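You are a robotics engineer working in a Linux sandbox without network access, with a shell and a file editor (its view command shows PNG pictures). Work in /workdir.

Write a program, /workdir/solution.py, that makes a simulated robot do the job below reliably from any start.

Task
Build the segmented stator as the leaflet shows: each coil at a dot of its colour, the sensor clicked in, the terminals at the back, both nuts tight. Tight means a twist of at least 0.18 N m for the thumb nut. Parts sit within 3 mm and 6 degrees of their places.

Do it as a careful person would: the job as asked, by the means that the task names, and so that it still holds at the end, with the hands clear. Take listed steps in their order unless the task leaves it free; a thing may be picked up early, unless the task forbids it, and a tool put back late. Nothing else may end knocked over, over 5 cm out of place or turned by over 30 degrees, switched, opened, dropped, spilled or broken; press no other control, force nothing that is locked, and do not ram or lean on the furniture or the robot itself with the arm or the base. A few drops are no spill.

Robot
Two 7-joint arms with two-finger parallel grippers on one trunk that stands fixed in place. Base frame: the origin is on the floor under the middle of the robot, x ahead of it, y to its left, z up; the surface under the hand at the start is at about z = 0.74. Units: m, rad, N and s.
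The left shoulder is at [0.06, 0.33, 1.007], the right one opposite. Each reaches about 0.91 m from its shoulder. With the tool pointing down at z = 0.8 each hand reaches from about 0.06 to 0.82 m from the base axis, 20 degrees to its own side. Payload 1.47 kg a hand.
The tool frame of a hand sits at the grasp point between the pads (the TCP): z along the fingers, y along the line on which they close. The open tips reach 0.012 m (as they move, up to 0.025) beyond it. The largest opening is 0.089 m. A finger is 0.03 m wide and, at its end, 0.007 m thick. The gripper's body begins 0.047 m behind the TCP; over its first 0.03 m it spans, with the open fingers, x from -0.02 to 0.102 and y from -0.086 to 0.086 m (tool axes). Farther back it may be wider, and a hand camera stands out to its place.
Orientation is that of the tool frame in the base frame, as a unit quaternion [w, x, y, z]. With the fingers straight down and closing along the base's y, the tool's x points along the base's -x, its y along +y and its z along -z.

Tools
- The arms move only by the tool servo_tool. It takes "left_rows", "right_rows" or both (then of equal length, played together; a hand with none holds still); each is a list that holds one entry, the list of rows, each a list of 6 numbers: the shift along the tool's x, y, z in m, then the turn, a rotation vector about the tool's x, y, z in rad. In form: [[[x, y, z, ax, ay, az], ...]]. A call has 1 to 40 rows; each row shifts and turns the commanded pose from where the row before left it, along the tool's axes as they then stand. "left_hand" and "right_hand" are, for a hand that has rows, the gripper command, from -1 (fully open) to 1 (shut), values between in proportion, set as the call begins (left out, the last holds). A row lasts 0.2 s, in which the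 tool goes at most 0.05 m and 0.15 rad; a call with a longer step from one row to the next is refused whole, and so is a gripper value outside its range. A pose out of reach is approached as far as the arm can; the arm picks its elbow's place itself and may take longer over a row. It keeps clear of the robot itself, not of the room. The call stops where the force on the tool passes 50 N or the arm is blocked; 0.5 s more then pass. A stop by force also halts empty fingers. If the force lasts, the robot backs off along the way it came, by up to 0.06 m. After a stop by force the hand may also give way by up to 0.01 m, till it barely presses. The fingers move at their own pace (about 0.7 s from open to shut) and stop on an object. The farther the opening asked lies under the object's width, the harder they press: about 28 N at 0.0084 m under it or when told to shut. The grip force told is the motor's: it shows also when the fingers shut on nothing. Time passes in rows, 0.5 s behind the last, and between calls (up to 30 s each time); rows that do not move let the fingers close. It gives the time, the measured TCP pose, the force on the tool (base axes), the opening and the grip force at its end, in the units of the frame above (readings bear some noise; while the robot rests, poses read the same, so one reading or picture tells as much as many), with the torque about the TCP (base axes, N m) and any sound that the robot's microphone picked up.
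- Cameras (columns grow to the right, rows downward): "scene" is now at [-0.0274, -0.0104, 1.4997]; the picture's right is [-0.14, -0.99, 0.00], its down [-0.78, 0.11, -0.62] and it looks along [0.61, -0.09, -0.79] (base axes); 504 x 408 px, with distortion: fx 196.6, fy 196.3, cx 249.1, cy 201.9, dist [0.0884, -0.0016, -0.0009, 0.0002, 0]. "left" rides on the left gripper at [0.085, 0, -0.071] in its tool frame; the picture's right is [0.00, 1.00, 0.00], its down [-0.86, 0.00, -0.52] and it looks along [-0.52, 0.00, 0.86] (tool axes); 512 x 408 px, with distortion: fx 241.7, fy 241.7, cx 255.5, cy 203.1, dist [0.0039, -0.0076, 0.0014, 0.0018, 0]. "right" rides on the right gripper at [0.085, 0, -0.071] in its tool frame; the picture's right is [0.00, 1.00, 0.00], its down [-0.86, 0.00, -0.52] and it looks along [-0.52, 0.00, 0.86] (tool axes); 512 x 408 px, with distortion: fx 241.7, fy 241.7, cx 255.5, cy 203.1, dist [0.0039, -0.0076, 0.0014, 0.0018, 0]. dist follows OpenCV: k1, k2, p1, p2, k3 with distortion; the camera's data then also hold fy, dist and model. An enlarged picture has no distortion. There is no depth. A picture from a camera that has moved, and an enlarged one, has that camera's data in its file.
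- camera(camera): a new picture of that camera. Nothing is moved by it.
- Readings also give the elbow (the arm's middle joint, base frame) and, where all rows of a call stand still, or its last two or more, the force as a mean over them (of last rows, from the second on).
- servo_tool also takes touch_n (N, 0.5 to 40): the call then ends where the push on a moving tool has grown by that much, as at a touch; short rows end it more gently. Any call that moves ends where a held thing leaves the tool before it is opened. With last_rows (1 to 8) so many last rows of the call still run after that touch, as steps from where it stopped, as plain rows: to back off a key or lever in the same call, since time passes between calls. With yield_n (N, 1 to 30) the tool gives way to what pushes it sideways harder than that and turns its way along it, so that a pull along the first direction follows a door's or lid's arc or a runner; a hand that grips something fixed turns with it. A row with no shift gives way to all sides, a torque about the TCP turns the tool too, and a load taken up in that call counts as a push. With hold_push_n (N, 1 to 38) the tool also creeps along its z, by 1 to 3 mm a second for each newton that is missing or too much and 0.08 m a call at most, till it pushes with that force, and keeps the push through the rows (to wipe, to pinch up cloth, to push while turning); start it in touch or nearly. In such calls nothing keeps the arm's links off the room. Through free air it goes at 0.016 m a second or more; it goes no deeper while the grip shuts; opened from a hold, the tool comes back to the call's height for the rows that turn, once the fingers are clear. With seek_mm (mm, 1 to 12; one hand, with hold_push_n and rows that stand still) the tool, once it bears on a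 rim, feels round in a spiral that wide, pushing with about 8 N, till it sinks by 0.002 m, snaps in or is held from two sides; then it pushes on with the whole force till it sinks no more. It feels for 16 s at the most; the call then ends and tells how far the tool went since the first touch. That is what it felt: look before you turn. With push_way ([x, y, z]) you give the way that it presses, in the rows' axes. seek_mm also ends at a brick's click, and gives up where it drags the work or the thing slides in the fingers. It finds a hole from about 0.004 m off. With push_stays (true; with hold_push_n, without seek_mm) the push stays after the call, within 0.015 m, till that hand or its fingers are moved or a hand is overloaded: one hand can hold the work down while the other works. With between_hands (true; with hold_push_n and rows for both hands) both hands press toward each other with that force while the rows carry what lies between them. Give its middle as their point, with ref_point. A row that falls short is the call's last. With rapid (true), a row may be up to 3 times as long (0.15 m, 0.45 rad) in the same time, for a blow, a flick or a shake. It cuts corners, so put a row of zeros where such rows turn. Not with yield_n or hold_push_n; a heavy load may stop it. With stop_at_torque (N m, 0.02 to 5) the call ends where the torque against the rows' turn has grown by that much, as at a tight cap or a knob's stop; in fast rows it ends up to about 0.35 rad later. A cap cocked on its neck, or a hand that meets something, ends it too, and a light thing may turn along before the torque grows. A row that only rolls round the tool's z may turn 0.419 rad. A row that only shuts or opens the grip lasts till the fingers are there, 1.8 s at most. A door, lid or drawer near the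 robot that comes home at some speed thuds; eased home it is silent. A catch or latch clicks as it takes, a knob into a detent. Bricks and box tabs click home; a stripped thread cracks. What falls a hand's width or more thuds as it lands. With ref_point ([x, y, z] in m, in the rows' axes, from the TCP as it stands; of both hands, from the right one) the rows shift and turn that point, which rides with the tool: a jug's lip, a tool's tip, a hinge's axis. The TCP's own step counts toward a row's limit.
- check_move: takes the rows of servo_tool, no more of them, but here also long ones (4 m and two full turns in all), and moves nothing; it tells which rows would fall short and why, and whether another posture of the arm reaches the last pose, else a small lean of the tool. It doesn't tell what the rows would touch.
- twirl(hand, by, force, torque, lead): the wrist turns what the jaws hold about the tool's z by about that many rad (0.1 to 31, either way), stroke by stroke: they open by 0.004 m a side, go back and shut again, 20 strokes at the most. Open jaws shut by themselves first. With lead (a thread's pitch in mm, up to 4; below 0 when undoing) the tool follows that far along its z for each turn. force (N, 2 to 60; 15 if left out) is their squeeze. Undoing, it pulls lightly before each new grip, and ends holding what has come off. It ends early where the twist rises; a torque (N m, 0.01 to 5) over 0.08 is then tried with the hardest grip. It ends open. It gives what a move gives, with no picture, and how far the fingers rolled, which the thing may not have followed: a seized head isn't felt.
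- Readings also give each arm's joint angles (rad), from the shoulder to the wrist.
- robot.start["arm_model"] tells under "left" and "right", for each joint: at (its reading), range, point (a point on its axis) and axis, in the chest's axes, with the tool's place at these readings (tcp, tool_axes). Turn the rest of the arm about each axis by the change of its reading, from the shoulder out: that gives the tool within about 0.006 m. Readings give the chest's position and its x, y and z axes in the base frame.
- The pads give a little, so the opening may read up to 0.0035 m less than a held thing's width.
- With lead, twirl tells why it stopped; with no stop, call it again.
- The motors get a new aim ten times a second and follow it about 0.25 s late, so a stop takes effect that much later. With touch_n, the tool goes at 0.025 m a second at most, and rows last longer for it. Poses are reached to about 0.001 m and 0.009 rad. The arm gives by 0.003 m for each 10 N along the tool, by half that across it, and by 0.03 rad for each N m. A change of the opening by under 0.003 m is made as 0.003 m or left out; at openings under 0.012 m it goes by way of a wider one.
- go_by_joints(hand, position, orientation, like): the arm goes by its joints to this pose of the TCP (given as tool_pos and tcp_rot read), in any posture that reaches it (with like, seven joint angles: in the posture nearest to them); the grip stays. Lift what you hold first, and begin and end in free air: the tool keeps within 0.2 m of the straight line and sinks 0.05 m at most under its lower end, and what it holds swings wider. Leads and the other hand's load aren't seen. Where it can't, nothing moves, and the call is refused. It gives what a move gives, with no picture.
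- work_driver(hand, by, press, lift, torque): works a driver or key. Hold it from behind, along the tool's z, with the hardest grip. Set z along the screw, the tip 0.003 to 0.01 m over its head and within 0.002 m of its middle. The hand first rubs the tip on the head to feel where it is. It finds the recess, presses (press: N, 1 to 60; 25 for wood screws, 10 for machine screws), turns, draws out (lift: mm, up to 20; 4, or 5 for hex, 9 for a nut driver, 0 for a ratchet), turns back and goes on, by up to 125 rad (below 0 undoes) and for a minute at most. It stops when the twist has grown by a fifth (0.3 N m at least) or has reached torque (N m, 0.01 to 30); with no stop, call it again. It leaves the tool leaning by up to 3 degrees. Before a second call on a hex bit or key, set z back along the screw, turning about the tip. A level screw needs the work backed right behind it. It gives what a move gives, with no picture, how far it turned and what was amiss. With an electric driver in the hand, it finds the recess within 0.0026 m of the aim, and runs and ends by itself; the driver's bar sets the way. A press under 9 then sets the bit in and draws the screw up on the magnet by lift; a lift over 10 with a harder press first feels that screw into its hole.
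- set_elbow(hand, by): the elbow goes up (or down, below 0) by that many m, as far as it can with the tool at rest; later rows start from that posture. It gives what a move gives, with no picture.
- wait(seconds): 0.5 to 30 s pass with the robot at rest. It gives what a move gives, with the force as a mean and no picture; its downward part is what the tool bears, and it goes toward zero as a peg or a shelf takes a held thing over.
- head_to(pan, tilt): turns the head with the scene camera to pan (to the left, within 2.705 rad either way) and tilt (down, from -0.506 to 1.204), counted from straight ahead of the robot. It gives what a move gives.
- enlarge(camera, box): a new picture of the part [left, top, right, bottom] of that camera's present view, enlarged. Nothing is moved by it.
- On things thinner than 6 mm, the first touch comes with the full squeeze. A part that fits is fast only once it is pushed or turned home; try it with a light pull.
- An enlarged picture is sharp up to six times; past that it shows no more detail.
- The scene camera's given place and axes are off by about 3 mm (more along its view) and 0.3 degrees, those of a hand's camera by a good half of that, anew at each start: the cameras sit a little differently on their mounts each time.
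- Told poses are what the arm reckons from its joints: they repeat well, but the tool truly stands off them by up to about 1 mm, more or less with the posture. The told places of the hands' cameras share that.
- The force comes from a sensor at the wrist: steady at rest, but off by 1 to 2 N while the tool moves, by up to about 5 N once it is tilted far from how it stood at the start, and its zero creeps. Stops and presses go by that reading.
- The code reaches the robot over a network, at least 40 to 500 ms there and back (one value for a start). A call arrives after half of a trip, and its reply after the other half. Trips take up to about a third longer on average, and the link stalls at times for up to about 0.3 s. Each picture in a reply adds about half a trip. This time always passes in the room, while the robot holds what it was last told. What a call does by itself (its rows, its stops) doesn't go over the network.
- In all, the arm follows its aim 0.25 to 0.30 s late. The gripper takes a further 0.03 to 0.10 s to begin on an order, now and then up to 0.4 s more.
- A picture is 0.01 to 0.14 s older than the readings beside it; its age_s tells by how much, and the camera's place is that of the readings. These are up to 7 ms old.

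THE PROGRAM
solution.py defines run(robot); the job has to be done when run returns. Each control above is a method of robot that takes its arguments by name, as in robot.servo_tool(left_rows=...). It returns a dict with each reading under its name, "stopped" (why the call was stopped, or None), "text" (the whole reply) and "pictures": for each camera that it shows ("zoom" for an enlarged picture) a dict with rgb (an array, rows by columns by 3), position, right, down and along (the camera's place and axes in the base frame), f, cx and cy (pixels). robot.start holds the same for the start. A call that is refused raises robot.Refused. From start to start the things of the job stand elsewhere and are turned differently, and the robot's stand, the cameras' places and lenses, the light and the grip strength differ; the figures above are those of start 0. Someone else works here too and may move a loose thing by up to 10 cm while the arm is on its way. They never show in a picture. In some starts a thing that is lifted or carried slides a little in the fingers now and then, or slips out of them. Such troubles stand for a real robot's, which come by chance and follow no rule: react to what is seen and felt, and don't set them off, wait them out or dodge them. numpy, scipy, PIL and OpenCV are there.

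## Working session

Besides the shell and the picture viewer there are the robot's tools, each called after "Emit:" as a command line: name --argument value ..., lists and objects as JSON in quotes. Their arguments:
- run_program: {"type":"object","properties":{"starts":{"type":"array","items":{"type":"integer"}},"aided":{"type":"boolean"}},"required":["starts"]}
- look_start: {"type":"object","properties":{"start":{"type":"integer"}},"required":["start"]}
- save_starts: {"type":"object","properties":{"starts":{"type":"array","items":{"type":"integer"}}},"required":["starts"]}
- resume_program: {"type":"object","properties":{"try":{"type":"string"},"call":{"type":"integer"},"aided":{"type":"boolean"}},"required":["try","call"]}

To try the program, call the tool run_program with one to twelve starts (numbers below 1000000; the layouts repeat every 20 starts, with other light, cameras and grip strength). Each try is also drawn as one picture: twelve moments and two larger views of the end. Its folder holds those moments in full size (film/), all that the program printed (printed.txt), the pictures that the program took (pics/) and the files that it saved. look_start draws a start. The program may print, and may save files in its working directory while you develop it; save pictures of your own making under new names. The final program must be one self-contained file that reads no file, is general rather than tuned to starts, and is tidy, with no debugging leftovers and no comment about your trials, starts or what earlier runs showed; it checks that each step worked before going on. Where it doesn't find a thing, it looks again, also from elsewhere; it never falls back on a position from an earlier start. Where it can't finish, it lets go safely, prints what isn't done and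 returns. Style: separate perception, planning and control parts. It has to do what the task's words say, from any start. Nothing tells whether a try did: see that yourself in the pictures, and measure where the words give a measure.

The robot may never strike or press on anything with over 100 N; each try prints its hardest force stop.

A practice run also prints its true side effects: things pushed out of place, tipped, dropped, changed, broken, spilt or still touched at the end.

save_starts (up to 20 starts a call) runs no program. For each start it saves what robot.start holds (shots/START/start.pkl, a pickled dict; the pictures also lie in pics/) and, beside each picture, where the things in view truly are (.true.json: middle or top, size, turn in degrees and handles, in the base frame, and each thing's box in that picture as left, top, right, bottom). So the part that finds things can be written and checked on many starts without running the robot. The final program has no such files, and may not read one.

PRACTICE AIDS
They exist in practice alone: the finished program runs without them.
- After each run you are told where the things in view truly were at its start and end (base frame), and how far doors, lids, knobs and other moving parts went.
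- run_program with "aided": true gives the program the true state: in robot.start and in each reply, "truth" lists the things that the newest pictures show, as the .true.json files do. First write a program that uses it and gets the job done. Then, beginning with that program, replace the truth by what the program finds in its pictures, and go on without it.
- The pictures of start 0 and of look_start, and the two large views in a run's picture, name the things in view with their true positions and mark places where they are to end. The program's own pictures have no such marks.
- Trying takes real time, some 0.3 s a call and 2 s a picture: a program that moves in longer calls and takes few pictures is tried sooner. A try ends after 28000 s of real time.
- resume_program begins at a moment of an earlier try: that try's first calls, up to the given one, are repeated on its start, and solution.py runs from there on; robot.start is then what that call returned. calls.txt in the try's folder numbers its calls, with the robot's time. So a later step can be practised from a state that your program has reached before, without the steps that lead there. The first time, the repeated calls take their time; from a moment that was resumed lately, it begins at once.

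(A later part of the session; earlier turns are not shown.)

Emit:
run_program --starts '[640,641,642,643,644,645,646,647,648,649,650,651]'

```text
start 640: the program ran to its end; ended at 1423 s after 594 calls; force stops 0; side effects: none; picture: runs/046_start640/film.png
truly, at the start (base frame, m): red coil segment middle [0.438, 0.334, 0.77], turned 0.0 degrees; red coil segment middle [0.437, 0.276, 0.77], turned 3.0 degrees; yellow coil segment middle [0.494, 0.334, 0.77], turned -3.0 degrees; yellow coil segment middle [0.493, 0.276, 0.77], turned 0.0 degrees; blue coil segment middle [0.55, 0.333, 0.77], turned -6.0 degrees; blue coil segment middle [0.549, 0.275, 0.77], turned -3.0 degrees; red coil segment middle [0.437, 0.218, 0.77], turned 6.0 degrees; red coil segment middle [0.437, 0.16, 0.77], turned 9.0 degrees; yellow coil segment middle [0.493, 0.218, 0.77], turned 3.0 degrees; yellow coil segment middle [0.493, 0.16, 0.77], turned 6.0 degrees; blue coil segment middle [0.549, 0.217, 0.77], turned 0.0 degrees; blue coil segment middle [0.548, 0.159, 0.77], turned 3.0 degrees; black bus ring middle [0.514, -0.222, 0.756], turned -85.0 degrees; red bus ring middle [0.494, -0.413, 0.768], turned -129.0 degrees; yellow bus ring middle [0.682, -0.207, 0.768], turned -85.0 degrees; blue bus ring middle [0.726, -0.485, 0.762], turned 95.0 degrees
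truly, at the end (base frame, m): red coil segment middle [0.674, -0.038, 0.778], turned -45.0 degrees; red coil segment middle [0.655, -0.049, 0.778], turned -76.0 degrees; yellow coil segment middle [0.684, -0.02, 0.778], turned -15.0 degrees; yellow coil segment middle [0.607, -0.02, 0.778], turned -166.0 degrees; blue coil segment middle [0.635, -0.049, 0.778], turned -106.0 degrees; blue coil segment middle [0.617, -0.038, 0.778], turned -135.0 degrees; red coil segment middle [0.617, 0.018, 0.778], turned 135.0 degrees; red coil segment middle [0.635, 0.029, 0.778], turned 105.0 degrees; yellow coil segment middle [0.606, 0.001, 0.778], turned 164.0 degrees; yellow coil segment middle [0.683, 0.0, 0.778], turned 15.0 degrees; blue coil segment middle [0.655, 0.028, 0.778], turned 75.0 degrees; blue coil segment middle [0.673, 0.018, 0.778], turned 45.0 degrees; black bus ring middle [0.645, -0.009, 0.806], turned -90.0 degrees; red bus ring middle [0.65, -0.01, 0.823], turned -90.0 degrees; yellow bus ring middle [0.654, -0.009, 0.828], turned -90.0 degrees; blue bus ring middle [0.65, -0.011, 0.833], turned -90.0 degrees
The stator is built.

start 641: the program ran to its end; ended at 1276 s after 578 calls; force stops 0; side effects: none; picture: runs/046_start641/film.png
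truly, at the start (base frame, m): red coil segment middle [0.274, 0.238, 0.77], turned -7.0 degrees; red coil segment middle [0.267, 0.18, 0.77], turned -4.0 degrees; yellow coil segment middle [0.329, 0.231, 0.77], turned -10.0 degrees; yellow coil segment middle [0.322, 0.173, 0.77], turned -7.0 degrees; blue coil segment middle [0.385, 0.224, 0.77], turned -13.0 degrees; blue coil segment middle [0.378, 0.167, 0.77], turned -10.0 degrees; red coil segment middle [0.26, 0.123, 0.77], turned -1.0 degrees; red coil segment middle [0.252, 0.065, 0.77], turned 2.0 degrees; yellow coil segment middle [0.315, 0.116, 0.77], turned -4.0 degrees; yellow coil segment middle [0.308, 0.058, 0.77], turned -1.0 degrees; blue coil segment middle [0.371, 0.109, 0.77], turned -7.0 degrees; blue coil segment middle [0.364, 0.052, 0.77], turned -4.0 degrees; black bus ring middle [0.276, -0.376, 0.756], turned -83.0 degrees; red bus ring middle [0.347, -0.549, 0.768], turned 48.0 degrees; yellow bus ring middle [0.509, -0.217, 0.764], turned -105.0 degrees; blue bus ring middle [0.551, -0.55, 0.763], turned -148.0 degrees
truly, at the end (base frame, m): red coil segment middle [0.473, -0.138, 0.778], turned -45.0 degrees; red coil segment middle [0.456, -0.148, 0.778], turned -75.0 degrees; yellow coil segment middle [0.484, -0.12, 0.778], turned -15.0 degrees; yellow coil segment middle [0.406, -0.12, 0.778], turned -167.0 degrees; blue coil segment middle [0.435, -0.149, 0.778], turned -105.0 degrees; blue coil segment middle [0.417, -0.139, 0.778], turned -135.0 degrees; red coil segment middle [0.417, -0.081, 0.778], turned 135.0 degrees; red coil segment middle [0.434, -0.071, 0.778], turned 106.0 degrees; yellow coil segment middle [0.406, -0.099, 0.778], turned 163.0 degrees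; yellow coil segment middle [0.484, -0.1, 0.778], turned 15.0 degrees; blue coil segment middle [0.455, -0.071, 0.778], turned 75.0 degrees; blue coil segment middle [0.474, -0.082, 0.778], turned 45.0 degrees; black bus ring middle [0.445, -0.111, 0.806], turned 90.0 degrees; red bus ring middle [0.45, -0.111, 0.823], turned -90.0 degrees; yellow bus ring middle [0.454, -0.111, 0.828], turned -90.0 degrees; blue bus ring middle [0.45, -0.111, 0.833], turned -90.0 degrees
Trying again: the fingers closed to 0 mm at the thumb nut.
Trying again: the thumb nut is no longer where it was seen.
The stator is built.

start 642: the program ran to its end; ended at 1127 s after 527 calls; force stops 0; side effects: none; picture: runs/046_start642/film.png
truly, at the start (base frame, m): red coil segment middle [0.412, 0.385, 0.77], turned -7.0 degrees; red coil segment middle [0.405, 0.328, 0.77], turned -4.0 degrees; yellow coil segment middle [0.467, 0.378, 0.77], turned -10.0 degrees; yellow coil segment middle [0.46, 0.321, 0.77], turned -7.0 degrees; blue coil segment middle [0.523, 0.372, 0.77], turned -13.0 degrees; blue coil segment middle [0.516, 0.314, 0.77], turned -10.0 degrees; red coil segment middle [0.398, 0.27, 0.77], turned -1.0 degrees; red coil segment middle [0.391, 0.212, 0.77], turned 2.0 degrees; yellow coil segment middle [0.453, 0.263, 0.77], turned -4.0 degrees; yellow coil segment middle [0.446, 0.206, 0.77], turned -1.0 degrees; blue coil segment middle [0.509, 0.256, 0.77], turned -7.0 degrees; blue coil segment middle [0.502, 0.199, 0.77], turned -4.0 degrees; black bus ring middle [0.428, -0.241, 0.756], turned -93.0 degrees; red bus ring middle [0.404, -0.504, 0.762], turned -136.0 degrees; yellow bus ring middle [0.681, -0.222, 0.763],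 turned -13.0 degrees; blue bus ring middle [0.631, -0.464, 0.763], turned -25.0 degrees
truly, at the end (base frame, m): red coil segment middle [0.624, -0.038, 0.778], turned -45.0 degrees; red coil segment middle [0.606, -0.049, 0.778], turned -75.0 degrees; yellow coil segment middle [0.634, -0.02, 0.778], turned -15.0 degrees; yellow coil segment middle [0.556, -0.021, 0.778], turned -165.0 degrees; blue coil segment middle [0.585, -0.049, 0.778], turned -105.0 degrees; blue coil segment middle [0.567, -0.038, 0.778], turned -135.0 degrees; red coil segment middle [0.567, 0.018, 0.778], turned 135.0 degrees; red coil segment middle [0.585, 0.028, 0.778], turned 105.0 degrees; yellow coil segment middle [0.557, 0.001, 0.778], turned 165.0 degrees; yellow coil segment middle [0.634, 0.0, 0.778], turned 15.0 degrees; blue coil segment middle [0.606, 0.028, 0.778], turned 75.0 degrees; blue coil segment middle [0.624, 0.018, 0.778], turned 45.0 degrees; black bus ring middle [0.594, -0.01, 0.806], turned -90.0 degrees; red bus ring middle [0.601, -0.01, 0.823], turned -90.0 degrees; yellow bus ring middle [0.605, -0.009, 0.828], turned -90.0 degrees; blue bus ring middle [0.601, -0.01, 0.833], turned -90.0 degrees
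The stator is built.

start 643: the program ran to its end; ended at 1219 s after 544 calls; force stops 0; side effects: none; picture: runs/046_start643/film.png
truly, at the start (base frame, m): red coil segment middle [0.332, 0.261, 0.77], turned 1.0 degrees; red coil segment middle [0.333, 0.203, 0.77], turned 4.0 degrees; yellow coil segment middle [0.388, 0.262, 0.77], turned -2.0 degrees; yellow coil segment middle [0.389, 0.204, 0.77], turned 1.0 degrees; blue coil segment middle [0.444, 0.263, 0.77], turned -5.0 degrees; blue coil segment middle [0.445, 0.205, 0.77], turned -2.0 degrees; red coil segment middle [0.334, 0.145, 0.77], turned 7.0 degrees; red coil segment middle [0.335, 0.087, 0.77], turned 10.0 degrees; yellow coil segment middle [0.39, 0.146, 0.77], turned 4.0 degrees; yellow coil segment middle [0.391, 0.088, 0.77], turned 7.0 degrees; blue coil segment middle [0.446, 0.147, 0.77], turned 1.0 degrees; blue coil segment middle [0.447, 0.089, 0.77], turned 4.0 degrees; black bus ring middle [0.463, -0.285, 0.756], turned -93.0 degrees; red bus ring middle [0.448, -0.493, 0.768], turned -45.0 degrees; yellow bus ring middle [0.613, -0.168, 0.764], turned -14.0 degrees; blue bus ring middle [0.685, -0.468, 0.766], turned 164.0 degrees
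truly, at the end (base frame, m): red coil segment middle [0.574, -0.088, 0.778], turned -45.0 degrees; red coil segment middle [0.555, -0.099, 0.778], turned -75.0 degrees; yellow coil segment middle [0.584, -0.071, 0.778], turned -15.0 degrees; yellow coil segment middle [0.507, -0.07, 0.778], turned -165.0 degrees; blue coil segment middle [0.535, -0.098, 0.778], turned -105.0 degrees; blue coil segment middle [0.517, -0.088, 0.778], turned -135.0 degrees; red coil segment middle [0.517, -0.032, 0.778], turned 135.0 degrees; red coil segment middle [0.535, -0.021, 0.778], turned 106.0 degrees; yellow coil segment middle [0.506, -0.049, 0.778], turned 166.0 degrees; yellow coil segment middle [0.584, -0.05, 0.778], turned 14.0 degrees; blue coil segment middle [0.555, -0.022, 0.778], turned 75.0 degrees; blue coil segment middle [0.574, -0.032, 0.778], turned 44.0 degrees; black bus ring middle [0.545, -0.059, 0.806], turned -90.0 degrees; red bus ring middle [0.55, -0.059, 0.823], turned -90.0 degrees; yellow bus ring middle [0.554, -0.06, 0.828], turned -90.0 degrees; blue bus ring middle [0.55, -0.06, 0.833], turned -90.0 degrees
Trying again: the red ring has left the fingers.
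The stator is built.

start 644: the program ran to its end; ended at 1787 s after 829 calls; force stops 0; side effects: none; picture: runs/046_start644/film.png
truly, at the start (base frame, m): red coil segment middle [0.403, 0.376, 0.77], turned 5.0 degrees; red coil segment middle [0.407, 0.318, 0.77], turned 8.0 degrees; yellow coil segment middle [0.458, 0.381, 0.77], turned 2.0 degrees; yellow coil segment middle [0.463, 0.323, 0.77], turned 5.0 degrees; blue coil segment middle [0.514, 0.386, 0.77], turned -1.0 degrees; blue coil segment middle [0.519, 0.328, 0.77], turned 2.0 degrees; red coil segment middle [0.412, 0.261, 0.77], turned 11.0 degrees; red coil segment middle [0.417, 0.203, 0.77], turned 14.0 degrees; yellow coil segment middle [0.468, 0.265, 0.77], turned 8.0 degrees; yellow coil segment middle [0.473, 0.207, 0.77], turned 11.0 degrees; blue coil segment middle [0.524, 0.27, 0.77], turned 5.0 degrees; blue coil segment middle [0.529, 0.212, 0.77], turned 8.0 degrees; black bus ring middle [0.424, -0.233, 0.756], turned -88.0 degrees; red bus ring middle [0.402, -0.488, 0.763], turned 136.0 degrees; yellow bus ring middle [0.623, -0.145, 0.768], turned -131.0 degrees; blue bus ring middle [0.642, -0.35, 0.763], turned -95.0 degrees
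truly, at the end (base frame, m): red coil segment middle [0.623, -0.038, 0.778], turned -46.0 degrees; red coil segment middle [0.606, -0.048, 0.778], turned -75.0 degrees; yellow coil segment middle [0.634, -0.02, 0.778], turned -15.0 degrees; yellow coil segment middle [0.556, -0.02, 0.778], turned -166.0 degrees; blue coil segment middle [0.585, -0.048, 0.778], turned -105.0 degrees; blue coil segment middle [0.567, -0.039, 0.778], turned -135.0 degrees; red coil segment middle [0.567, 0.019, 0.778], turned 135.0 degrees; red coil segment middle [0.584, 0.029, 0.778], turned 106.0 degrees; yellow coil segment middle [0.557, 0.0, 0.778], turned 165.0 degrees; yellow coil segment middle [0.634, 0.0, 0.778], turned 15.0 degrees; blue coil segment middle [0.605, 0.029, 0.778], turned 75.0 degrees; blue coil segment middle [0.624, 0.018, 0.778], turned 45.0 degrees; black bus ring middle [0.596, -0.01, 0.806], turned -90.0 degrees; red bus ring middle [0.6, -0.009, 0.823], turned -90.0 degrees; yellow bus ring middle [0.603, -0.009, 0.828], turned -90.0 degrees; blue bus ring middle [0.599, -0.009, 0.833], turned -90.0 degrees
Trying again: the fingers met something 22 mm over their place at the sensor.
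Trying again: the blue ring has left the fingers.
Trying again: the fingers closed to 0 mm at the thumb nut.
Trying again: the thumb nut is no longer where it was seen.
The stator is built.

start 645: the program ran to its end; ended at 1357 s after 557 calls; force stops 0; side effects: none; picture: runs/046_start645/film.png
truly, at the start (base frame, m): red coil segment middle [0.337, 0.303, 0.77], turned 6.0 degrees; red coil segment middle [0.343, 0.246, 0.77], turned 9.0 degrees; yellow coil segment middle [0.392, 0.309, 0.77], turned 3.0 degrees; yellow coil segment middle [0.399, 0.252, 0.77], turned 6.0 degrees; blue coil segment middle [0.448, 0.315, 0.77], turned 0.0 degrees; blue coil segment middle [0.454, 0.258, 0.77], turned 3.0 degrees; red coil segment middle [0.349, 0.188, 0.77], turned 12.0 degrees; red coil segment middle [0.356, 0.13, 0.77], turned 15.0 degrees; yellow coil segment middle [0.405, 0.194, 0.77], turned 9.0 degrees; yellow coil segment middle [0.411, 0.136, 0.77], turned 12.0 degrees; blue coil segment middle [0.461, 0.2, 0.77], turned 6.0 degrees; blue coil segment middle [0.467, 0.142, 0.77], turned 9.0 degrees; black bus ring middle [0.424, -0.315, 0.756], turned -86.0 degrees; red bus ring middle [0.47, -0.553, 0.764], turned 1.0 degrees; yellow bus ring middle [0.619, -0.265, 0.765], turned 99.0 degrees; blue bus ring middle [0.678, -0.546, 0.763], turned 22.0 degrees
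truly, at the end (base frame, m): red coil segment middle [0.573, -0.088, 0.778], turned -45.0 degrees; red coil segment middle [0.556, -0.099, 0.778], turned -75.0 degrees; yellow coil segment middle [0.584, -0.07, 0.778], turned -15.0 degrees; yellow coil segment middle [0.507, -0.07, 0.778], turned -165.0 degrees; blue coil segment middle [0.535, -0.099, 0.778], turned -105.0 degrees; blue coil segment middle [0.517, -0.088, 0.778], turned -136.0 degrees; red coil segment middle [0.517, -0.032, 0.778], turned 135.0 degrees; red coil segment middle [0.535, -0.022, 0.778], turned 105.0 degrees; yellow coil segment middle [0.506, -0.05, 0.778], turned 165.0 degrees; yellow coil segment middle [0.584, -0.05, 0.778], turned 15.0 degrees; blue coil segment middle [0.556, -0.021, 0.778], turned 75.0 degrees; blue coil segment middle [0.574, -0.032, 0.778], turned 45.0 degrees; black bus ring middle [0.545, -0.059, 0.806], turned -90.0 degrees; red bus ring middle [0.549, -0.06, 0.823], turned -90.0 degrees; yellow bus ring middle [0.554, -0.06, 0.828], turned -90.0 degrees; blue bus ring middle [0.549, -0.06, 0.833], turned -90.0 degrees
Trying again: the fingers closed to 0 mm at the blue ring.
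Trying again: the blue ring is no longer where it was seen.
The stator is built.

start 646: the program ran to its end; ended at 1244 s after 536 calls; force stops 0; side effects: none; picture: runs/046_start646/film.png
truly, at the start (base frame, m): red coil segment middle [0.363, 0.204, 0.77], turned -3.0 degrees; red coil segment middle [0.36, 0.146, 0.77], turned 0.0 degrees; yellow coil segment middle [0.418, 0.201, 0.77], turned -6.0 degrees; yellow coil segment middle [0.416, 0.143, 0.77], turned -3.0 degrees; blue coil segment middle [0.474, 0.199, 0.77], turned -9.0 degrees; blue coil segment middle [0.472, 0.141, 0.77], turned -6.0 degrees; red coil segment middle [0.357, 0.088, 0.77], turned 3.0 degrees; red coil segment middle [0.355, 0.03, 0.77], turned 6.0 degrees; yellow coil segment middle [0.413, 0.085, 0.77], turned 0.0 degrees; yellow coil segment middle [0.411, 0.027, 0.77], turned 3.0 degrees; blue coil segment middle [0.469, 0.083, 0.77], turned -3.0 degrees; blue coil segment middle [0.467, 0.025, 0.77], turned 0.0 degrees; black bus ring middle [0.419, -0.368, 0.756], turned -86.0 degrees; red bus ring middle [0.412, -0.59, 0.768], turned 103.0 degrees; yellow bus ring middle [0.628, -0.303, 0.764], turned -95.0 degrees; blue bus ring middle [0.602, -0.627, 0.762], turned 100.0 degrees
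truly, at the end (base frame, m): red coil segment middle [0.574, -0.188, 0.778], turned -45.0 degrees; red coil segment middle [0.555, -0.199, 0.778], turned -76.0 degrees; yellow coil segment middle [0.584, -0.17, 0.778], turned -15.0 degrees; yellow coil segment middle [0.506, -0.17, 0.778], turned -165.0 degrees; blue coil segment middle [0.534, -0.198, 0.778], turned -105.0 degrees; blue coil segment middle [0.517, -0.188, 0.778], turned -135.0 degrees; red coil segment middle [0.516, -0.132, 0.778], turned 134.0 degrees; red coil segment middle [0.535, -0.121, 0.778], turned 105.0 degrees; yellow coil segment middle [0.506, -0.15, 0.778], turned 165.0 degrees; yellow coil segment middle [0.584, -0.149, 0.778], turned 15.0 degrees; blue coil segment middle [0.556, -0.122, 0.778], turned 75.0 degrees; blue coil segment middle [0.574, -0.132, 0.778], turned 46.0 degrees; black bus ring middle [0.546, -0.16, 0.806], turned -90.0 degrees; red bus ring middle [0.549, -0.16, 0.823], turned -90.0 degrees; yellow bus ring middle [0.553, -0.16, 0.828], turned -90.0 degrees; blue bus ring middle [0.55, -0.161, 0.833], turned -90.0 degrees
The stator is built.

start 647: the program ran to its end; ended at 1274 s after 521 calls; force stops 0; side effects: none; picture: runs/046_start647/film.png
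truly, at the start (base frame, m): red coil segment middle [0.293, 0.345, 0.77], turned 5.0 degrees; red coil segment middle [0.298, 0.287, 0.77], turned 8.0 degrees; yellow coil segment middle [0.348, 0.35, 0.77], turned 2.0 degrees; yellow coil segment middle [0.353, 0.292, 0.77], turned 5.0 degrees; blue coil segment middle [0.404, 0.355, 0.77], turned -1.0 degrees; blue coil segment middle [0.409, 0.297, 0.77], turned 2.0 degrees; red coil segment middle [0.303, 0.23, 0.77], turned 11.0 degrees; red coil segment middle [0.308, 0.172, 0.77], turned 14.0 degrees; yellow coil segment middle [0.359, 0.235, 0.77], turned 8.0 degrees; yellow coil segment middle [0.364, 0.177, 0.77], turned 11.0 degrees; blue coil segment middle [0.414, 0.24, 0.77], turned 5.0 degrees; blue coil segment middle [0.419, 0.182, 0.77], turned 8.0 degrees; black bus ring middle [0.345, -0.21, 0.756], turned -90.0 degrees; red bus ring middle [0.411, -0.479, 0.763], turned 84.0 degrees; yellow bus ring middle [0.52, -0.138, 0.768], turned 81.0 degrees; blue bus ring middle [0.622, -0.326, 0.757], turned 110.0 degrees
truly, at the end (base frame, m): red coil segment middle [0.523, -0.039, 0.778], turned -44.0 degrees; red coil segment middle [0.506, -0.049, 0.778], turned -75.0 degrees; yellow coil segment middle [0.534, -0.02, 0.778], turned -15.0 degrees; yellow coil segment middle [0.457, -0.02, 0.778], turned -165.0 degrees; blue coil segment middle [0.485, -0.049, 0.778], turned -104.0 degrees; blue coil segment middle [0.467, -0.039, 0.778], turned -135.0 degrees; red coil segment middle [0.467, 0.018, 0.778], turned 135.0 degrees; red coil segment middle [0.485, 0.028, 0.778], turned 105.0 degrees; yellow coil segment middle [0.456, 0.0, 0.778], turned 164.0 degrees; yellow coil segment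 middle [0.534, 0.0, 0.778], turned 15.0 degrees; blue coil segment middle [0.506, 0.028, 0.778], turned 75.0 degrees; blue coil segment middle [0.523, 0.018, 0.778], turned 45.0 degrees; black bus ring middle [0.496, -0.01, 0.806], turned -90.0 degrees; red bus ring middle [0.5, -0.011, 0.823], turned -90.0 degrees; yellow bus ring middle [0.504, -0.01, 0.828], turned -90.0 degrees; blue bus ring middle [0.5, -0.011, 0.833], turned -90.0 degrees
The stator is built.

start 648: the program ran to its end; ended at 1285 s after 546 calls; force stops 0; side effects: none; picture: runs/046_start648/film.png
truly, at the start (base frame, m): red coil segment middle [0.247, 0.151, 0.77], turned 4.0 degrees; red coil segment middle [0.251, 0.093, 0.77], turned 7.0 degrees; yellow coil segment middle [0.303, 0.155, 0.77], turned 1.0 degrees; yellow coil segment middle [0.307, 0.097, 0.77], turned 4.0 degrees; blue coil segment middle [0.359, 0.16, 0.77], turned -2.0 degrees; blue coil segment middle [0.363, 0.102, 0.77], turned 1.0 degrees; red coil segment middle [0.256, 0.035, 0.77], turned 10.0 degrees; red coil segment middle [0.261, -0.023, 0.77], turned 13.0 degrees; yellow coil segment middle [0.312, 0.04, 0.77], turned 7.0 degrees; yellow coil segment middle [0.316, -0.018, 0.77], turned 10.0 degrees; blue coil segment middle [0.368, 0.044, 0.77], turned 4.0 degrees; blue coil segment middle [0.372, -0.014, 0.77], turned 7.0 degrees; black bus ring middle [0.323, -0.452, 0.756], turned -94.0 degrees; red bus ring middle [0.316, -0.632, 0.768], turned -94.0 degrees; yellow bus ring middle [0.534, -0.451, 0.767], turned 162.0 degrees; blue bus ring middle [0.5, -0.742, 0.762], turned 110.0 degrees
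truly, at the end (base frame, m): red coil segment middle [0.474, -0.238, 0.778], turned -45.0 degrees; red coil segment middle [0.455, -0.248, 0.778], turned -75.0 degrees; yellow coil segment middle [0.484, -0.22, 0.778], turned -15.0 degrees; yellow coil segment middle [0.407, -0.22, 0.778], turned -165.0 degrees; blue coil segment middle [0.435, -0.249, 0.778], turned -106.0 degrees; blue coil segment middle [0.417, -0.238, 0.778], turned -135.0 degrees; red coil segment middle [0.417, -0.182, 0.778], turned 135.0 degrees; red coil segment middle [0.434, -0.171, 0.778], turned 105.0 degrees; yellow coil segment middle [0.406, -0.2, 0.778], turned 164.0 degrees; yellow coil segment middle [0.484, -0.2, 0.778], turned 15.0 degrees; blue coil segment middle [0.456, -0.171, 0.778], turned 75.0 degrees; blue coil segment middle [0.474, -0.182, 0.778], turned 43.0 degrees; black bus ring middle [0.445, -0.21, 0.806], turned -90.0 degrees; red bus ring middle [0.45, -0.21, 0.823], turned -90.0 degrees; yellow bus ring middle [0.455, -0.21, 0.828], turned -90.0 degrees; blue bus ring middle [0.45, -0.21, 0.833], turned -90.0 degrees
The stator is built.

start 649: the program ran to its end; ended at 1279 s after 519 calls; force stops 0; side effects: none; picture: runs/046_start649/film.png
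truly, at the start (base frame, m): red coil segment middle [0.322, 0.236, 0.77], turned 1.0 degrees; red coil segment middle [0.324, 0.178, 0.77], turned 4.0 degrees; yellow coil segment middle [0.378, 0.237, 0.77], turned -2.0 degrees; yellow coil segment middle [0.38, 0.179, 0.77], turned 1.0 degrees; blue coil segment middle [0.434, 0.239, 0.77], turned -5.0 degrees; blue coil segment middle [0.436, 0.181, 0.77], turned -2.0 degrees; red coil segment middle [0.325, 0.12, 0.77], turned 7.0 degrees; red coil segment middle [0.326, 0.062, 0.77], turned 10.0 degrees; yellow coil segment middle [0.381, 0.121, 0.77], turned 4.0 degrees; yellow coil segment middle [0.382, 0.063, 0.77], turned 7.0 degrees; blue coil segment middle [0.437, 0.123, 0.77], turned 1.0 degrees; blue coil segment middle [0.438, 0.065, 0.77], turned 4.0 degrees; black bus ring middle [0.387, -0.318, 0.756], turned -95.0 degrees; red bus ring middle [0.338, -0.543, 0.766], turned 91.0 degrees; yellow bus ring middle [0.597, -0.39, 0.764], turned 90.0 degrees; blue bus ring middle [0.581, -0.578, 0.764], turned 120.0 degrees
truly, at the end (base frame, m): red coil segment middle [0.523, -0.138, 0.778], turned -45.0 degrees; red coil segment middle [0.506, -0.149, 0.778], turned -75.0 degrees; yellow coil segment middle [0.533, -0.12, 0.778], turned -15.0 degrees; yellow coil segment middle [0.456, -0.12, 0.778], turned -165.0 degrees; blue coil segment middle [0.485, -0.149, 0.778], turned -105.0 degrees; blue coil segment middle [0.467, -0.139, 0.778], turned -135.0 degrees; red coil segment middle [0.467, -0.082, 0.778], turned 135.0 degrees; red coil segment middle [0.484, -0.071, 0.778], turned 105.0 degrees; yellow coil segment middle [0.456, -0.099, 0.778], turned 164.0 degrees; yellow coil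 segment middle [0.534, -0.1, 0.778], turned 15.0 degrees; blue coil segment middle [0.506, -0.072, 0.778], turned 75.0 degrees; blue coil segment middle [0.523, -0.082, 0.778], turned 44.0 degrees; black bus ring middle [0.495, -0.11, 0.806], turned -90.0 degrees; red bus ring middle [0.5, -0.111, 0.823], turned -90.0 degrees; yellow bus ring middle [0.505, -0.11, 0.828], turned -90.0 degrees; blue bus ring middle [0.5, -0.111, 0.833], turned -90.0 degrees
The stator is built.

start 650: the program ran to its end; ended at 1760 s after 653 calls; force stops 0; side effects: none; picture: runs/046_start650/film.png
truly, at the start (base frame, m): red coil segment middle [0.469, 0.217, 0.77], turned -6.0 degrees; red coil segment middle [0.463, 0.16, 0.77], turned -3.0 degrees; yellow coil segment middle [0.524, 0.211, 0.77], turned -9.0 degrees; yellow coil segment middle [0.518, 0.154, 0.77], turned -6.0 degrees; blue coil segment middle [0.58, 0.206, 0.77], turned -12.0 degrees; blue coil segment middle [0.574, 0.148, 0.77], turned -9.0 degrees; red coil segment middle [0.457, 0.102, 0.77], turned 0.0 degrees; red coil segment middle [0.451, 0.044, 0.77], turned 3.0 degrees; yellow coil segment middle [0.512, 0.096, 0.77], turned -3.0 degrees; yellow coil segment middle [0.506, 0.038, 0.77], turned 0.0 degrees; blue coil segment middle [0.568, 0.09, 0.77], turned -6.0 degrees; blue coil segment middle [0.562, 0.033, 0.77], turned -3.0 degrees; black bus ring middle [0.49, -0.413, 0.756], turned -79.0 degrees; red bus ring middle [0.517, -0.639, 0.767], turned 12.0 degrees; yellow bus ring middle [0.727, -0.337, 0.764], turned 134.0 degrees; blue bus ring middle [0.735, -0.592, 0.764], turned 50.0 degrees
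truly, at the end (base frame, m): red coil segment middle [0.674, -0.189, 0.778], turned -45.0 degrees; red coil segment middle [0.656, -0.199, 0.778], turned -75.0 degrees; yellow coil segment middle [0.683, -0.17, 0.778], turned -15.0 degrees; yellow coil segment middle [0.606, -0.17, 0.778], turned -165.0 degrees; blue coil segment middle [0.635, -0.199, 0.778], turned -105.0 degrees; blue coil segment middle [0.617, -0.188, 0.778], turned -135.0 degrees; red coil segment middle [0.617, -0.132, 0.778], turned 135.0 degrees; red coil segment middle [0.635, -0.121, 0.778], turned 104.0 degrees; yellow coil segment middle [0.607, -0.15, 0.778], turned 165.0 degrees; yellow coil segment middle [0.684, -0.15, 0.778], turned 15.0 degrees; blue coil segment middle [0.656, -0.121, 0.778], turned 75.0 degrees; blue coil segment middle [0.674, -0.132, 0.778], turned 45.0 degrees; black bus ring middle [0.646, -0.16, 0.806], turned -90.0 degrees; red bus ring middle [0.65, -0.16, 0.823], turned -90.0 degrees; yellow bus ring middle [0.655, -0.16, 0.828], turned -90.0 degrees; blue bus ring middle [0.651, -0.16, 0.833], turned -90.0 degrees
Trying again: the fingers met something 7 mm over their place at the blue ring.
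Trying again: the fingers met something 8 mm over their place at the blue ring.
Trying again: the fingers met something 4 mm over their place at the grey ring.
The stator is built.

start 651: the program ran to its end; ended at 1267 s after 533 calls; force stops 0; side effects: none; picture: runs/046_start651/film.png
truly, at the start (base frame, m): red coil segment middle [0.246, 0.224, 0.77], turned 5.0 degrees; red coil segment middle [0.251, 0.166, 0.77], turned 8.0 degrees; yellow coil segment middle [0.302, 0.228, 0.77], turned 2.0 degrees; yellow coil segment middle [0.307, 0.171, 0.77], turned 5.0 degrees; blue coil segment middle [0.358, 0.233, 0.77], turned -1.0 degrees; blue coil segment middle [0.362, 0.175, 0.77], turned 2.0 degrees; red coil segment middle [0.255, 0.108, 0.77], turned 11.0 degrees; red coil segment middle [0.26, 0.05, 0.77], turned 14.0 degrees; yellow coil segment middle [0.311, 0.113, 0.77], turned 8.0 degrees; yellow coil segment middle [0.316, 0.055, 0.77], turned 11.0 degrees; blue coil segment middle [0.367, 0.117, 0.77], turned 5.0 degrees; blue coil segment middle [0.372, 0.059, 0.77], turned 8.0 degrees; black bus ring middle [0.344, -0.375, 0.756], turned -98.0 degrees; red bus ring middle [0.262, -0.595, 0.762], turned 137.0 degrees; yellow bus ring middle [0.528, -0.375, 0.768], turned -88.0 degrees; blue bus ring middle [0.544, -0.654, 0.763], turned 67.0 degrees
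truly, at the end (base frame, m): red coil segment middle [0.473, -0.188, 0.778], turned -45.0 degrees; red coil segment middle [0.456, -0.198, 0.778], turned -75.0 degrees; yellow coil segment middle [0.484, -0.17, 0.778], turned -15.0 degrees; yellow coil segment middle [0.407, -0.17, 0.778], turned -164.0 degrees; blue coil segment middle [0.435, -0.199, 0.778], turned -106.0 degrees; blue coil segment middle [0.417, -0.188, 0.778], turned -135.0 degrees; red coil segment middle [0.417, -0.132, 0.778], turned 135.0 degrees; red coil segment middle [0.435, -0.122, 0.778], turned 105.0 degrees; yellow coil segment middle [0.407, -0.15, 0.778], turned 165.0 degrees; yellow coil segment middle [0.484, -0.149, 0.778], turned 15.0 degrees; blue coil segment middle [0.456, -0.121, 0.778], turned 75.0 degrees; blue coil segment middle [0.473, -0.132, 0.778], turned 45.0 degrees; black bus ring middle [0.445, -0.159, 0.806], turned -90.0 degrees; red bus ring middle [0.45, -0.159, 0.823], turned -90.0 degrees; yellow bus ring middle [0.454, -0.16, 0.828], turned -90.0 degrees; blue bus ring middle [0.449, -0.16, 0.833], turned -90.0 degrees
The stator is built.
```

```bash
cd /workdir; python sm.py 046 | grep -v "nuts:\|heard: \['snap'\]" | cut -c1-200; python sm.py 046 | grep "nuts:" | awk -F'|' '{print $(NF-1),$NF}' | tr '\n' ';'
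```

```text
== 046_start640 [1414 c591 v103] nut 5
   red_coil_in_slot_11 puts 2
   yellow_coil_in_slot_12 puts 2
   [1148 c559 v97] right_thumb_nut held 0.8556 [-2.25, 0.2, -1.08, -0.0, -0.27, 0.0, 26.0]
== 046_start641 [1270 c575 v110] nut 5
   [792 c473 v83] left_thumb_nut TROUBLE the fingers closed to 0 mm at the thumb nut
   [799 c479 v85] left_thumb_nut seen thumb nut <[212.2, -49.3, 759.6] y64.5 t60.2> 0.10 [1.78, 1.65, 8.77]
   [799 c479 v85] left_thumb_nut TROUBLE the thumb nut is no longer where it was seen
   [831 c502 v93] left_thumb_nut found thumb nut <[202.5, -12.2, 750.7] y-100.9 t0.2> 1.00 [0.2024, -0.0129, 0.7517]
   [853 c514 v97] left_thumb_nut found thumb nut <[205.9, -163.9, 751.2] y-77.7 t0.6> 1.00 [0.2064, -0.1629, 0.7517]
== 046_start642 [1122 c524 v94] nut 52
   [575 c358 v61] sensor press 1.42 [-0.7, -0.4, 2.3] []
== 046_start643 [1214 c541 v100] nut 5
   [660 c393 v67] red_ring TROUBLE the red ring has left the fingers
   [675 c406 v71] red_ring found red ring <[513.2, -60.1, 814.7] y2.7 t0.5> 0.7642
== 046_start644 [1780 c826 v181] nut 5
   [555 c330 v86] yellow_coil_in_slot_1 found yellow coil <[469.1, 265.6, 770.0] y8.3 t0.2> 0.7723 [0.4757, 0.2746, 0.7941]
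   [616 c354 v94] yellow_coil_in_slot_1 found yellow coil <[458.9, 381.5, 770.2] y1.6 t0.1> 0.7942 [0.4637, 0.3813, 0.7935]
   [943 c533 v120] sensor TROUBLE the fingers met something 22 mm over their place at the sensor
   [1031 c574 v126] sensor press 1.00 [0.1, 0.0, 0.2] ['heard: snap']
   sensor puts 2
   [1098 c612 v133] red_ring held 0.94 [-0.44, 0.77, 4.73, -2.51, 0.05, 0.18, 20.0]
   [1154 c648 v140] blue_ring TROUBLE the blue ring has left the fingers
   [1172 c661 v144] blue_ring found blue ring <[639.5, -167.5, 756.2] y1.1 t9.8> 0.8978
   left_thumb_nut puts 2
   [1496 c756 v163] right_thumb_nut TROUBLE the fingers closed to 0 mm at the thumb nut
   [1503 c762 v165] right_thumb_nut seen thumb nut <[433.2, -82.7, 750.5] y80.1 t0.5> 0.00 [-0.1, -4.3, 0.0]
   [1503 c762 v165] right_thumb_nut TROUBLE the thumb nut is no longer where it was seen
   [1539 c787 v173] right_thumb_nut found thumb nut <[392.0, -127.6, 750.8] y-13.2 t0.5> 0.8388 [0.3873, -0.1284, 0.7515]
== 046_start645 [1351 c554 v103] nut 5
   sensor puts 2
   [811 c435 v75] blue_ring TROUBLE the fingers closed to 0 mm at the blue ring
   [822 c441 v77] blue_ring seen blue ring <[680.1, -550.6, 748.3] y101.8 t11.9> 0.05 [1.32, -1.36, -4.64]
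   [822 c441 v77] blue_ring TROUBLE the blue ring is no longer where it was seen
   [843 c454 v81] blue_ring found blue ring <[751.0, -580.6, 745.3] y107.7 t0.5> 0.93
== 046_start646 [1238 c533 v97] nut 52
   sensor puts 2
   left_thumb_nut puts 2
== 046_start647 [1268 c518 v95] nut 52
== 046_start648 [1277 c543 v98] nut 52
   sensor puts 2
== 046_start649 [1273 c516 v95] nut 52
== 046_start650 [1753 c650 v123] nut 5
   blue_coil_in_slot_9 puts 2
   [961 c449 v78] blue_ring TROUBLE the fingers met something 7 mm over their place at the blue ring
   [980 c457 v80] blue_ring TROUBLE the fingers met something 8 mm over their place at the blue ring
   [1009 c471 v83] blue_ring held 0.96 [1.89, -0.46, 1.16, -0.86, -2.53, 3.9, 18.7]
   blue_ring puts 3
   [1085 c509 v91] grey_ring found grey ring <[634.7, -104.5, 846.6] y21.4 t10.7> 0.26
   [1085 c509 v91] grey_ring found grey ring <[660.3, -230.4, 875.1] y-37.5 t52.3> 0.27
   [1138 c521 v95] grey_ring found grey ring <[680.2, -210.8, 752.3] y-48.0 t1.4> 0.29
   [1138 c521 v95] grey_ring found grey ring <[662.4, -238.1, 791.7] y-117.3 t69.2> 0.30
   [1190 c533 v99] grey_ring found grey ring <[765.6, 80.9, 759.4] y-174.9 t0.1> 0.8402
   [1220 c542 v101] grey_ring TROUBLE the fingers met something 4 mm over their place at the grey ring
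   [1282 c566 v106] grey_ring held 0.7861 [-4.4, 1.22, -4.55, -6.32, -0.46, 5.44, 17.3]
   grey_ring puts 2
== 046_start651 [1261 c530 v95] nut 52
   sensor puts 2
 53.51 1.00   52.48 0.99; 53.07 1.00   52.77 1.00; 52.99 0.98   52.48 0.99; 53.31 0.95   52.68 1.00; 53.35 0.92   53.08 0.95; 52.88 0.99   52.44 0.98; 52.90 0.99   52.53 1.00; 52.81 0.99   52.49 0.98; 52.82 0.98   52.64 0.99; 52.88 0.96   52.65 0.96; 53.26 0.99   52.76 1.00; 53.05 1.00   52.83 0.99;
```

```bash
cd /workdir; awk '/STATE blue_ring/{p=1} /STATE left_thumb/{p=0} p' runs/046_start650/log.txt | cut -c1-190 | grep -v found; echo; awk '/STATE sensor/{p=1} /STATE black/{p=0} p' runs/046_start644/log.txt | cut -c1-190;  grep "coil <" runs/046_start644/log.txt | head -14 | cut -c1-90; sed -n 255,297p src/b_shapes.py
```

```text
[933 c439 v76] STATE blue_ring
[948 c446 v78] seen blue ring <[737.0, -594.6, 753.2] y139.3 t8.8> 0.92 [-1.36, 0.45, -0.42]
[961 c449 v78] TROUBLE the fingers met something 7 mm over their place at the blue ring
[970 c454 v80] seen blue ring <[736.9, -594.6, 753.1] y139.2 t8.8> 0.92 [-0.03, -0.04, -0.23]
[980 c457 v80] TROUBLE the fingers met something 8 mm over their place at the blue ring
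[990 c463 v82] seen blue ring <[737.7, -595.5, 753.2] y139.3 t8.8> 0.94 [0.76, -0.85, -0.2]
[1000 c466 v82] grip blue ring right 7.00 8.06 left 0.45 [0.6, 0.6, -0.1] [-0.26, 0.93, -0.07, 1.27, -0.47, 0.86, 1.19]
[1002 c467 v82] width 18.70 [0.7, 0.7, -0.1]
[1009 c471 v83] held 0.96 [1.89, -0.46, 1.16] [-0.86, -2.53, 3.9] 18.70 [-0.48, 0.06, 0.04, 2.63, -1.19, 0.04, 1.27]
[1014 c473 v83] put [0.0, 0.0] height 0.00 left 3.12 [0.7, 1.2, -0.5] [-0.27, 0.85]
[1018 c475 v83] put [0.0, 0.0] height 0.00 left 2.82 [0.8, 1.7, -0.8] [-0.67, 0.95]
[1030 c483 v85] seen blue ring <[489.6, -413.3, 759.1] y-179.6 t0.2> 0.8462 [-0.8, 0.35, 0.25]
[1038 c486 v85] grip blue ring right 0.00 0.12 left -0.86 [0.4, 0.4, 0.4] [0.01, 0.16, -0.11, 2.47, 0.04, 0.51, -0.66]
[1040 c487 v85] width 20.40 [0.4, -0.6, 1.5]
[1050 c491 v86] held 0.8867 [-0.25, 0.37, 0.18] [-0.19, -0.37, -0.04] 20.40 [0.48, 0.61, -0.36, 1.46, 0.24, 1.11, 2.69]
[1050 c491 v86] dots 3 [0.26, 0.31, 0.02] -0.02 0.02
[1056 c493 v86] put [0.0, 0.0] height 0.50 left -0.38 [0.3, 0.2, -1.1] [0.18, 0.94]
[1059 c496 v87] seated blue ring 0.8987 <[1.0, 0.9, -0.2] y-0.1 t0.3>
[1059 c496 v87] STATE grey_ring
[1085 c509 v91] check thumb nut <[553.8, -38.4, 753.2] y121.6 t0.5> [0.5, 0.8345, 0.9908]
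[1190 c533 v99] check thumb nut <[553.8, -38.4, 753.2] y121.6 t0.5> [0.88, 0.99, 1.0, 1.0]
[1208 c539 v101] seen grey ring <[764.8, 82.0, 759.5] y-174.9 t0.1> 0.92 [-0.86, 1.02, 0.02]
[1220 c542 v101] TROUBLE the fingers met something 4 mm over their place at the grey ring
[1235 c548 v103] seen grey ring <[766.6, 82.6, 759.8] y-175.2 t0.2> 0.92 [1.85, 0.65, 0.35]
[1258 c557 v105] seen grey ring <[765.9, 82.5, 759.9] y-175.1 t0.3> 0.92 [-0.66, -0.11, 0.04]
[1272 c561 v105] grip grey ring left 8.00 9.63 left 2.75 [1.9, -1.0, 4.6] [0.34, 0.92, -0.0, 1.39, 2.08, 0.09, -2.14]
[1274 c562 v105] width 17.30 [1.2, 0.0, 4.1]
[1282 c566 v106] held 0.7861 [-4.4, 1.22, -4.55] [-6.32, -0.46, 5.44] 17.30 [1.14, 1.24, -0.19, 0.95, 0.86, 0.12, -0.7]
[1287 c568 v106] put [0.0, 0.0] height 0.00 left 0.95 [2.5, -1.1, 0.7] [-0.83, -0.78]
[1308 c579 v108] seen grey ring <[492.1, -410.1, 759.5] y149.1 t0.2> 0.8630 [1.7, 3.6, -0.35]
[1320 c583 v108] grip grey ring right 0.00 0.00 left 0.27 [0.6, 0.2, -0.2] [-0.07, 0.13, -0.07, 2.52, 0.01, 0.5, -1.19]
[1321 c584 v108] width 19.90 [0.8, 0.2, 0.0]
[1328 c588 v109] held 0.8201 [-0.24, -0.43, -0.13] [-0.0, -0.1, 0.11] 19.90 [0.12, 0.4, 0.21, 1.75, -0.09, 1.0, -1.2]
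[1328 c588 v109] dots 3 [-0.06, 0.07, 0.0] 0.02 0.03
[1334 c590 v109] put [0.0, 0.0] height 0.00 left 1.16 [0.7, 0.2, -0.9] [0.17, -0.31]
[1337 c593 v110] seated grey ring 0.8370 <[-0.3, 0.2, 0.2] y-0.1 t0.3>

[925 c523 v118] STATE sensor
[935 c530 v120] seen sensor <[411.6, 77.0, 748.8] y-6.3 t90.0> 0.91 [2.24, -0.59, -0.69]
[935 c530 v120] post None
[943 c533 v120] TROUBLE the fingers met something 22 mm over their place at the sensor
[952 c539 v122] seen sensor <[411.9, 76.8, 749.0] y-6.4 t90.0> 0.92 [0.31, -0.17, 0.16]
[952 c539 v122] post <[425.4, 55.3, 763.5] y0.0 t0.0>
[968 c542 v122] grip sensor left 3.67 6.84 left 0.8485 [0.7, -1.4, 0.7] [0.63, 0.6, -0.13, 1.82, 0.3, 1.33, 0.22]
[969 c543 v122] width 13.60 [0.7, -1.2, 0.8]
[976 c547 v123] held 1.00 [-0.0, -0.0, 0.0] [-0.0, -0.0, 0.0] 13.60 [0.86, 0.8, -0.01, 1.4, -0.39, 1.43, -0.57]
[980 c549 v123] put [0.0, 0.0] height 0.00 left 1.02 [1.3, 1.2, 0.0] [0.27, 0.27]
[992 c557 v125] seen sensor <[475.5, -13.7, 746.8] y-89.9 t90.0> 0.7615 [0.49, 1.31, 0.43]
[992 c557 v125] post None
[1001 c560 v125] grip sensor left 1.00 1.42 left -0.24 [1.2, 1.2, 0.1] [0.96, 1.05, -0.1, 1.09, -0.38, 1.65, 2.56]
[1002 c561 v125] width 13.60 [1.2, 1.2, 0.1]
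[1016 c566 v126] held 0.92 [-0.0, 0.0, 0.0] [-0.0, 0.0, -0.0] 13.60 [0.61, 0.31, 0.15, 2.19, -1.57, 0.54, -1.0]
[1016 c566 v126] dots 3 [-0.22, 0.48, -0.39] -0.03 0.10
[1020 c568 v126] put [0.0, 0.0] height 0.00 left 2.94 [-2.1, 2.6, 4.3] [-0.01, -0.17]
[1031 c574 v126] press 1.00 [0.1, 0.0, 0.2] ['heard: snap']
[134 c81 v22] blue coil <[528.5, 212.8, 768.9] y10.1 t0.6> 0.8578
[134 c81 v22] red coil <[416.5, 201.6, 768.4] y15.9 t0.6> 0.7391
[134 c81 v22] yellow coil <[471.2, 207.1, 768.0] y9.7 t0.9> 0.66
[134 c81 v22] yellow coil <[466.8, 266.4, 768.4] y5.1 t3.1> 0.68
[134 c81 v22] red coil <[407.8, 319.1, 768.9] y9.9 t0.6> 0.8000
[134 c81 v22] red coil <[402.1, 376.4, 769.4] y3.6 t1.5> 0.7331
[134 c81 v22] red coil <[412.5, 260.7, 769.2] y9.9 t1.0> 0.8797
[134 c81 v22] yellow coil <[463.9, 324.1, 768.8] y5.4 t0.3> 0.69
[134 c81 v22] blue coil <[515.2, 386.4, 768.6] y0.1 t1.2> 0.7009
[134 c81 v22] blue coil <[520.8, 328.6, 769.0] y3.0 t1.8> 0.7089
[134 c81 v22] blue coil <[525.2, 270.8, 769.0] y5.3 t0.5> 0.8182
[150 c87 v24] seen red coil <[418.2, 202.7, 769.6] y14.2 t0.2> 0.8964 [1.63, 1.14, 1.13]
[192 c108 v27] seen red coil <[413.0, 260.9, 770.2] y11.0 t0.2> 0.8741 [0.46, 0.13, 1.02]
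[230 c129 v30] seen red coil <[408.2, 318.8, 770.1] y8.0 t0.2> 0.8585 [0.32, -0.23, 1.24]

def cornered(corner, way, side):
    """Where the middle of leaning finger tips is when their corner on a side is at a point."""
    return corner - 15 * MM * unit(np.round(side - (side @ way) * way, 9))


def coil_grasps():
    """From the top to fit it, from a flank to stand it up, end to end to roll it over, and by the flanks for want of room."""
    grasps = []
    for aside in (0, 3, -3, 6, -6):
        grasps += pinch((0, aside * MM, COIL_HALF - 9 * MM), -UP, X, COIL_LENGTH, abs(aside) / 10)
    for flank, (twist, depth) in itertools.product((1, -1), ((8, 5.4), (0, 2.2))):
        across, side = heading(-flank * twist * DEG), flank * heading((90 - flank * twist) * DEG)
        for lean, height in itertools.product((45, 55, 35, 20, 70, 90, 110, 125, 135, 160), (4, 15, -8)):
            way = leaning(side, lean * DEG)
            cost = 5 + abs(lean % 90 - 45) / 30 * (lean != 90) + abs(height - 2) / 15 + (depth < 3)
            grasps += pinch(cornered((height * UP - depth * side) * MM, way, -side), way, across, COIL_LENGTH, cost, False, 1.5 * MM)
    for angle, depth, aside in itertools.product(all_round(15 * DEG) + 7.5 * DEG, (7, 2, -2.5), (0, 5, -5)):
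        way = heading(angle)
        grasps += pinch((depth * way + aside * np.cross(UP, way)) * MM, way, UP, 2 * COIL_HALF, 6 + (7 - depth) / 6 + abs(aside) / 8, False)
    for way, tips, width in ((X, 10.5, 26), (X, 4, 20.5), (X, -3, 16), (-X, -2, 26)):
        for lean, height in itertools.product((90, 70, 110), (0, 10, -10)):
            tilted = leaning(-way, lean * DEG)
            corner = (tips * X + height * UP) * MM
            grasps += pinch(cornered(corner, tilted, way), tilted, Y, width * MM, 10 + abs(lean - 90) / 10 + abs(height) / 10, False)
    return grasps


def ring_grasps(colour):
    """Across the hoop: from the top to fit it, leaning to lay it flat, and from the underside if it has a terminal that may point down."""
    grasps = []
    width = RING_OUTER - np.sqrt(RING_INNER ** 2 - (15 * MM) ** 2)
    for face, angle in itertools.product((np.eye(4), TURNED_OVER)[:1 + (colour in TERMINALS)], all_round(15 * DEG)):
        out, along, some = heading(angle), heading(angle + np.pi / 2), []
        middle = (RING_OUTER - width / 2) * out
        for depth in (5.0, 4.2):
            some += pinch(middle - depth * MM * UP, -UP, out, width, 5.0 - depth, face[2, 2] > 0, (depth - 3.3) * MM)
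        for side, lean in itertools.product((along, -along), (25, 50)):
            way = leaning(side, lean * DEG)
            some += pinch(cornered(middle + 4 * MM * side - 11 * MM * UP, way, -UP), way, out, width - MM, 6 + lean / 25, False)
        if all(heading(lug) @ face[:3, :3] @ out < np.cos(29 * DEG) for lug in lug_angles(colour)):
            grasps += [replace(grasp, tool=face @ grasp.tool) for grasp in some]
    return grasps
```

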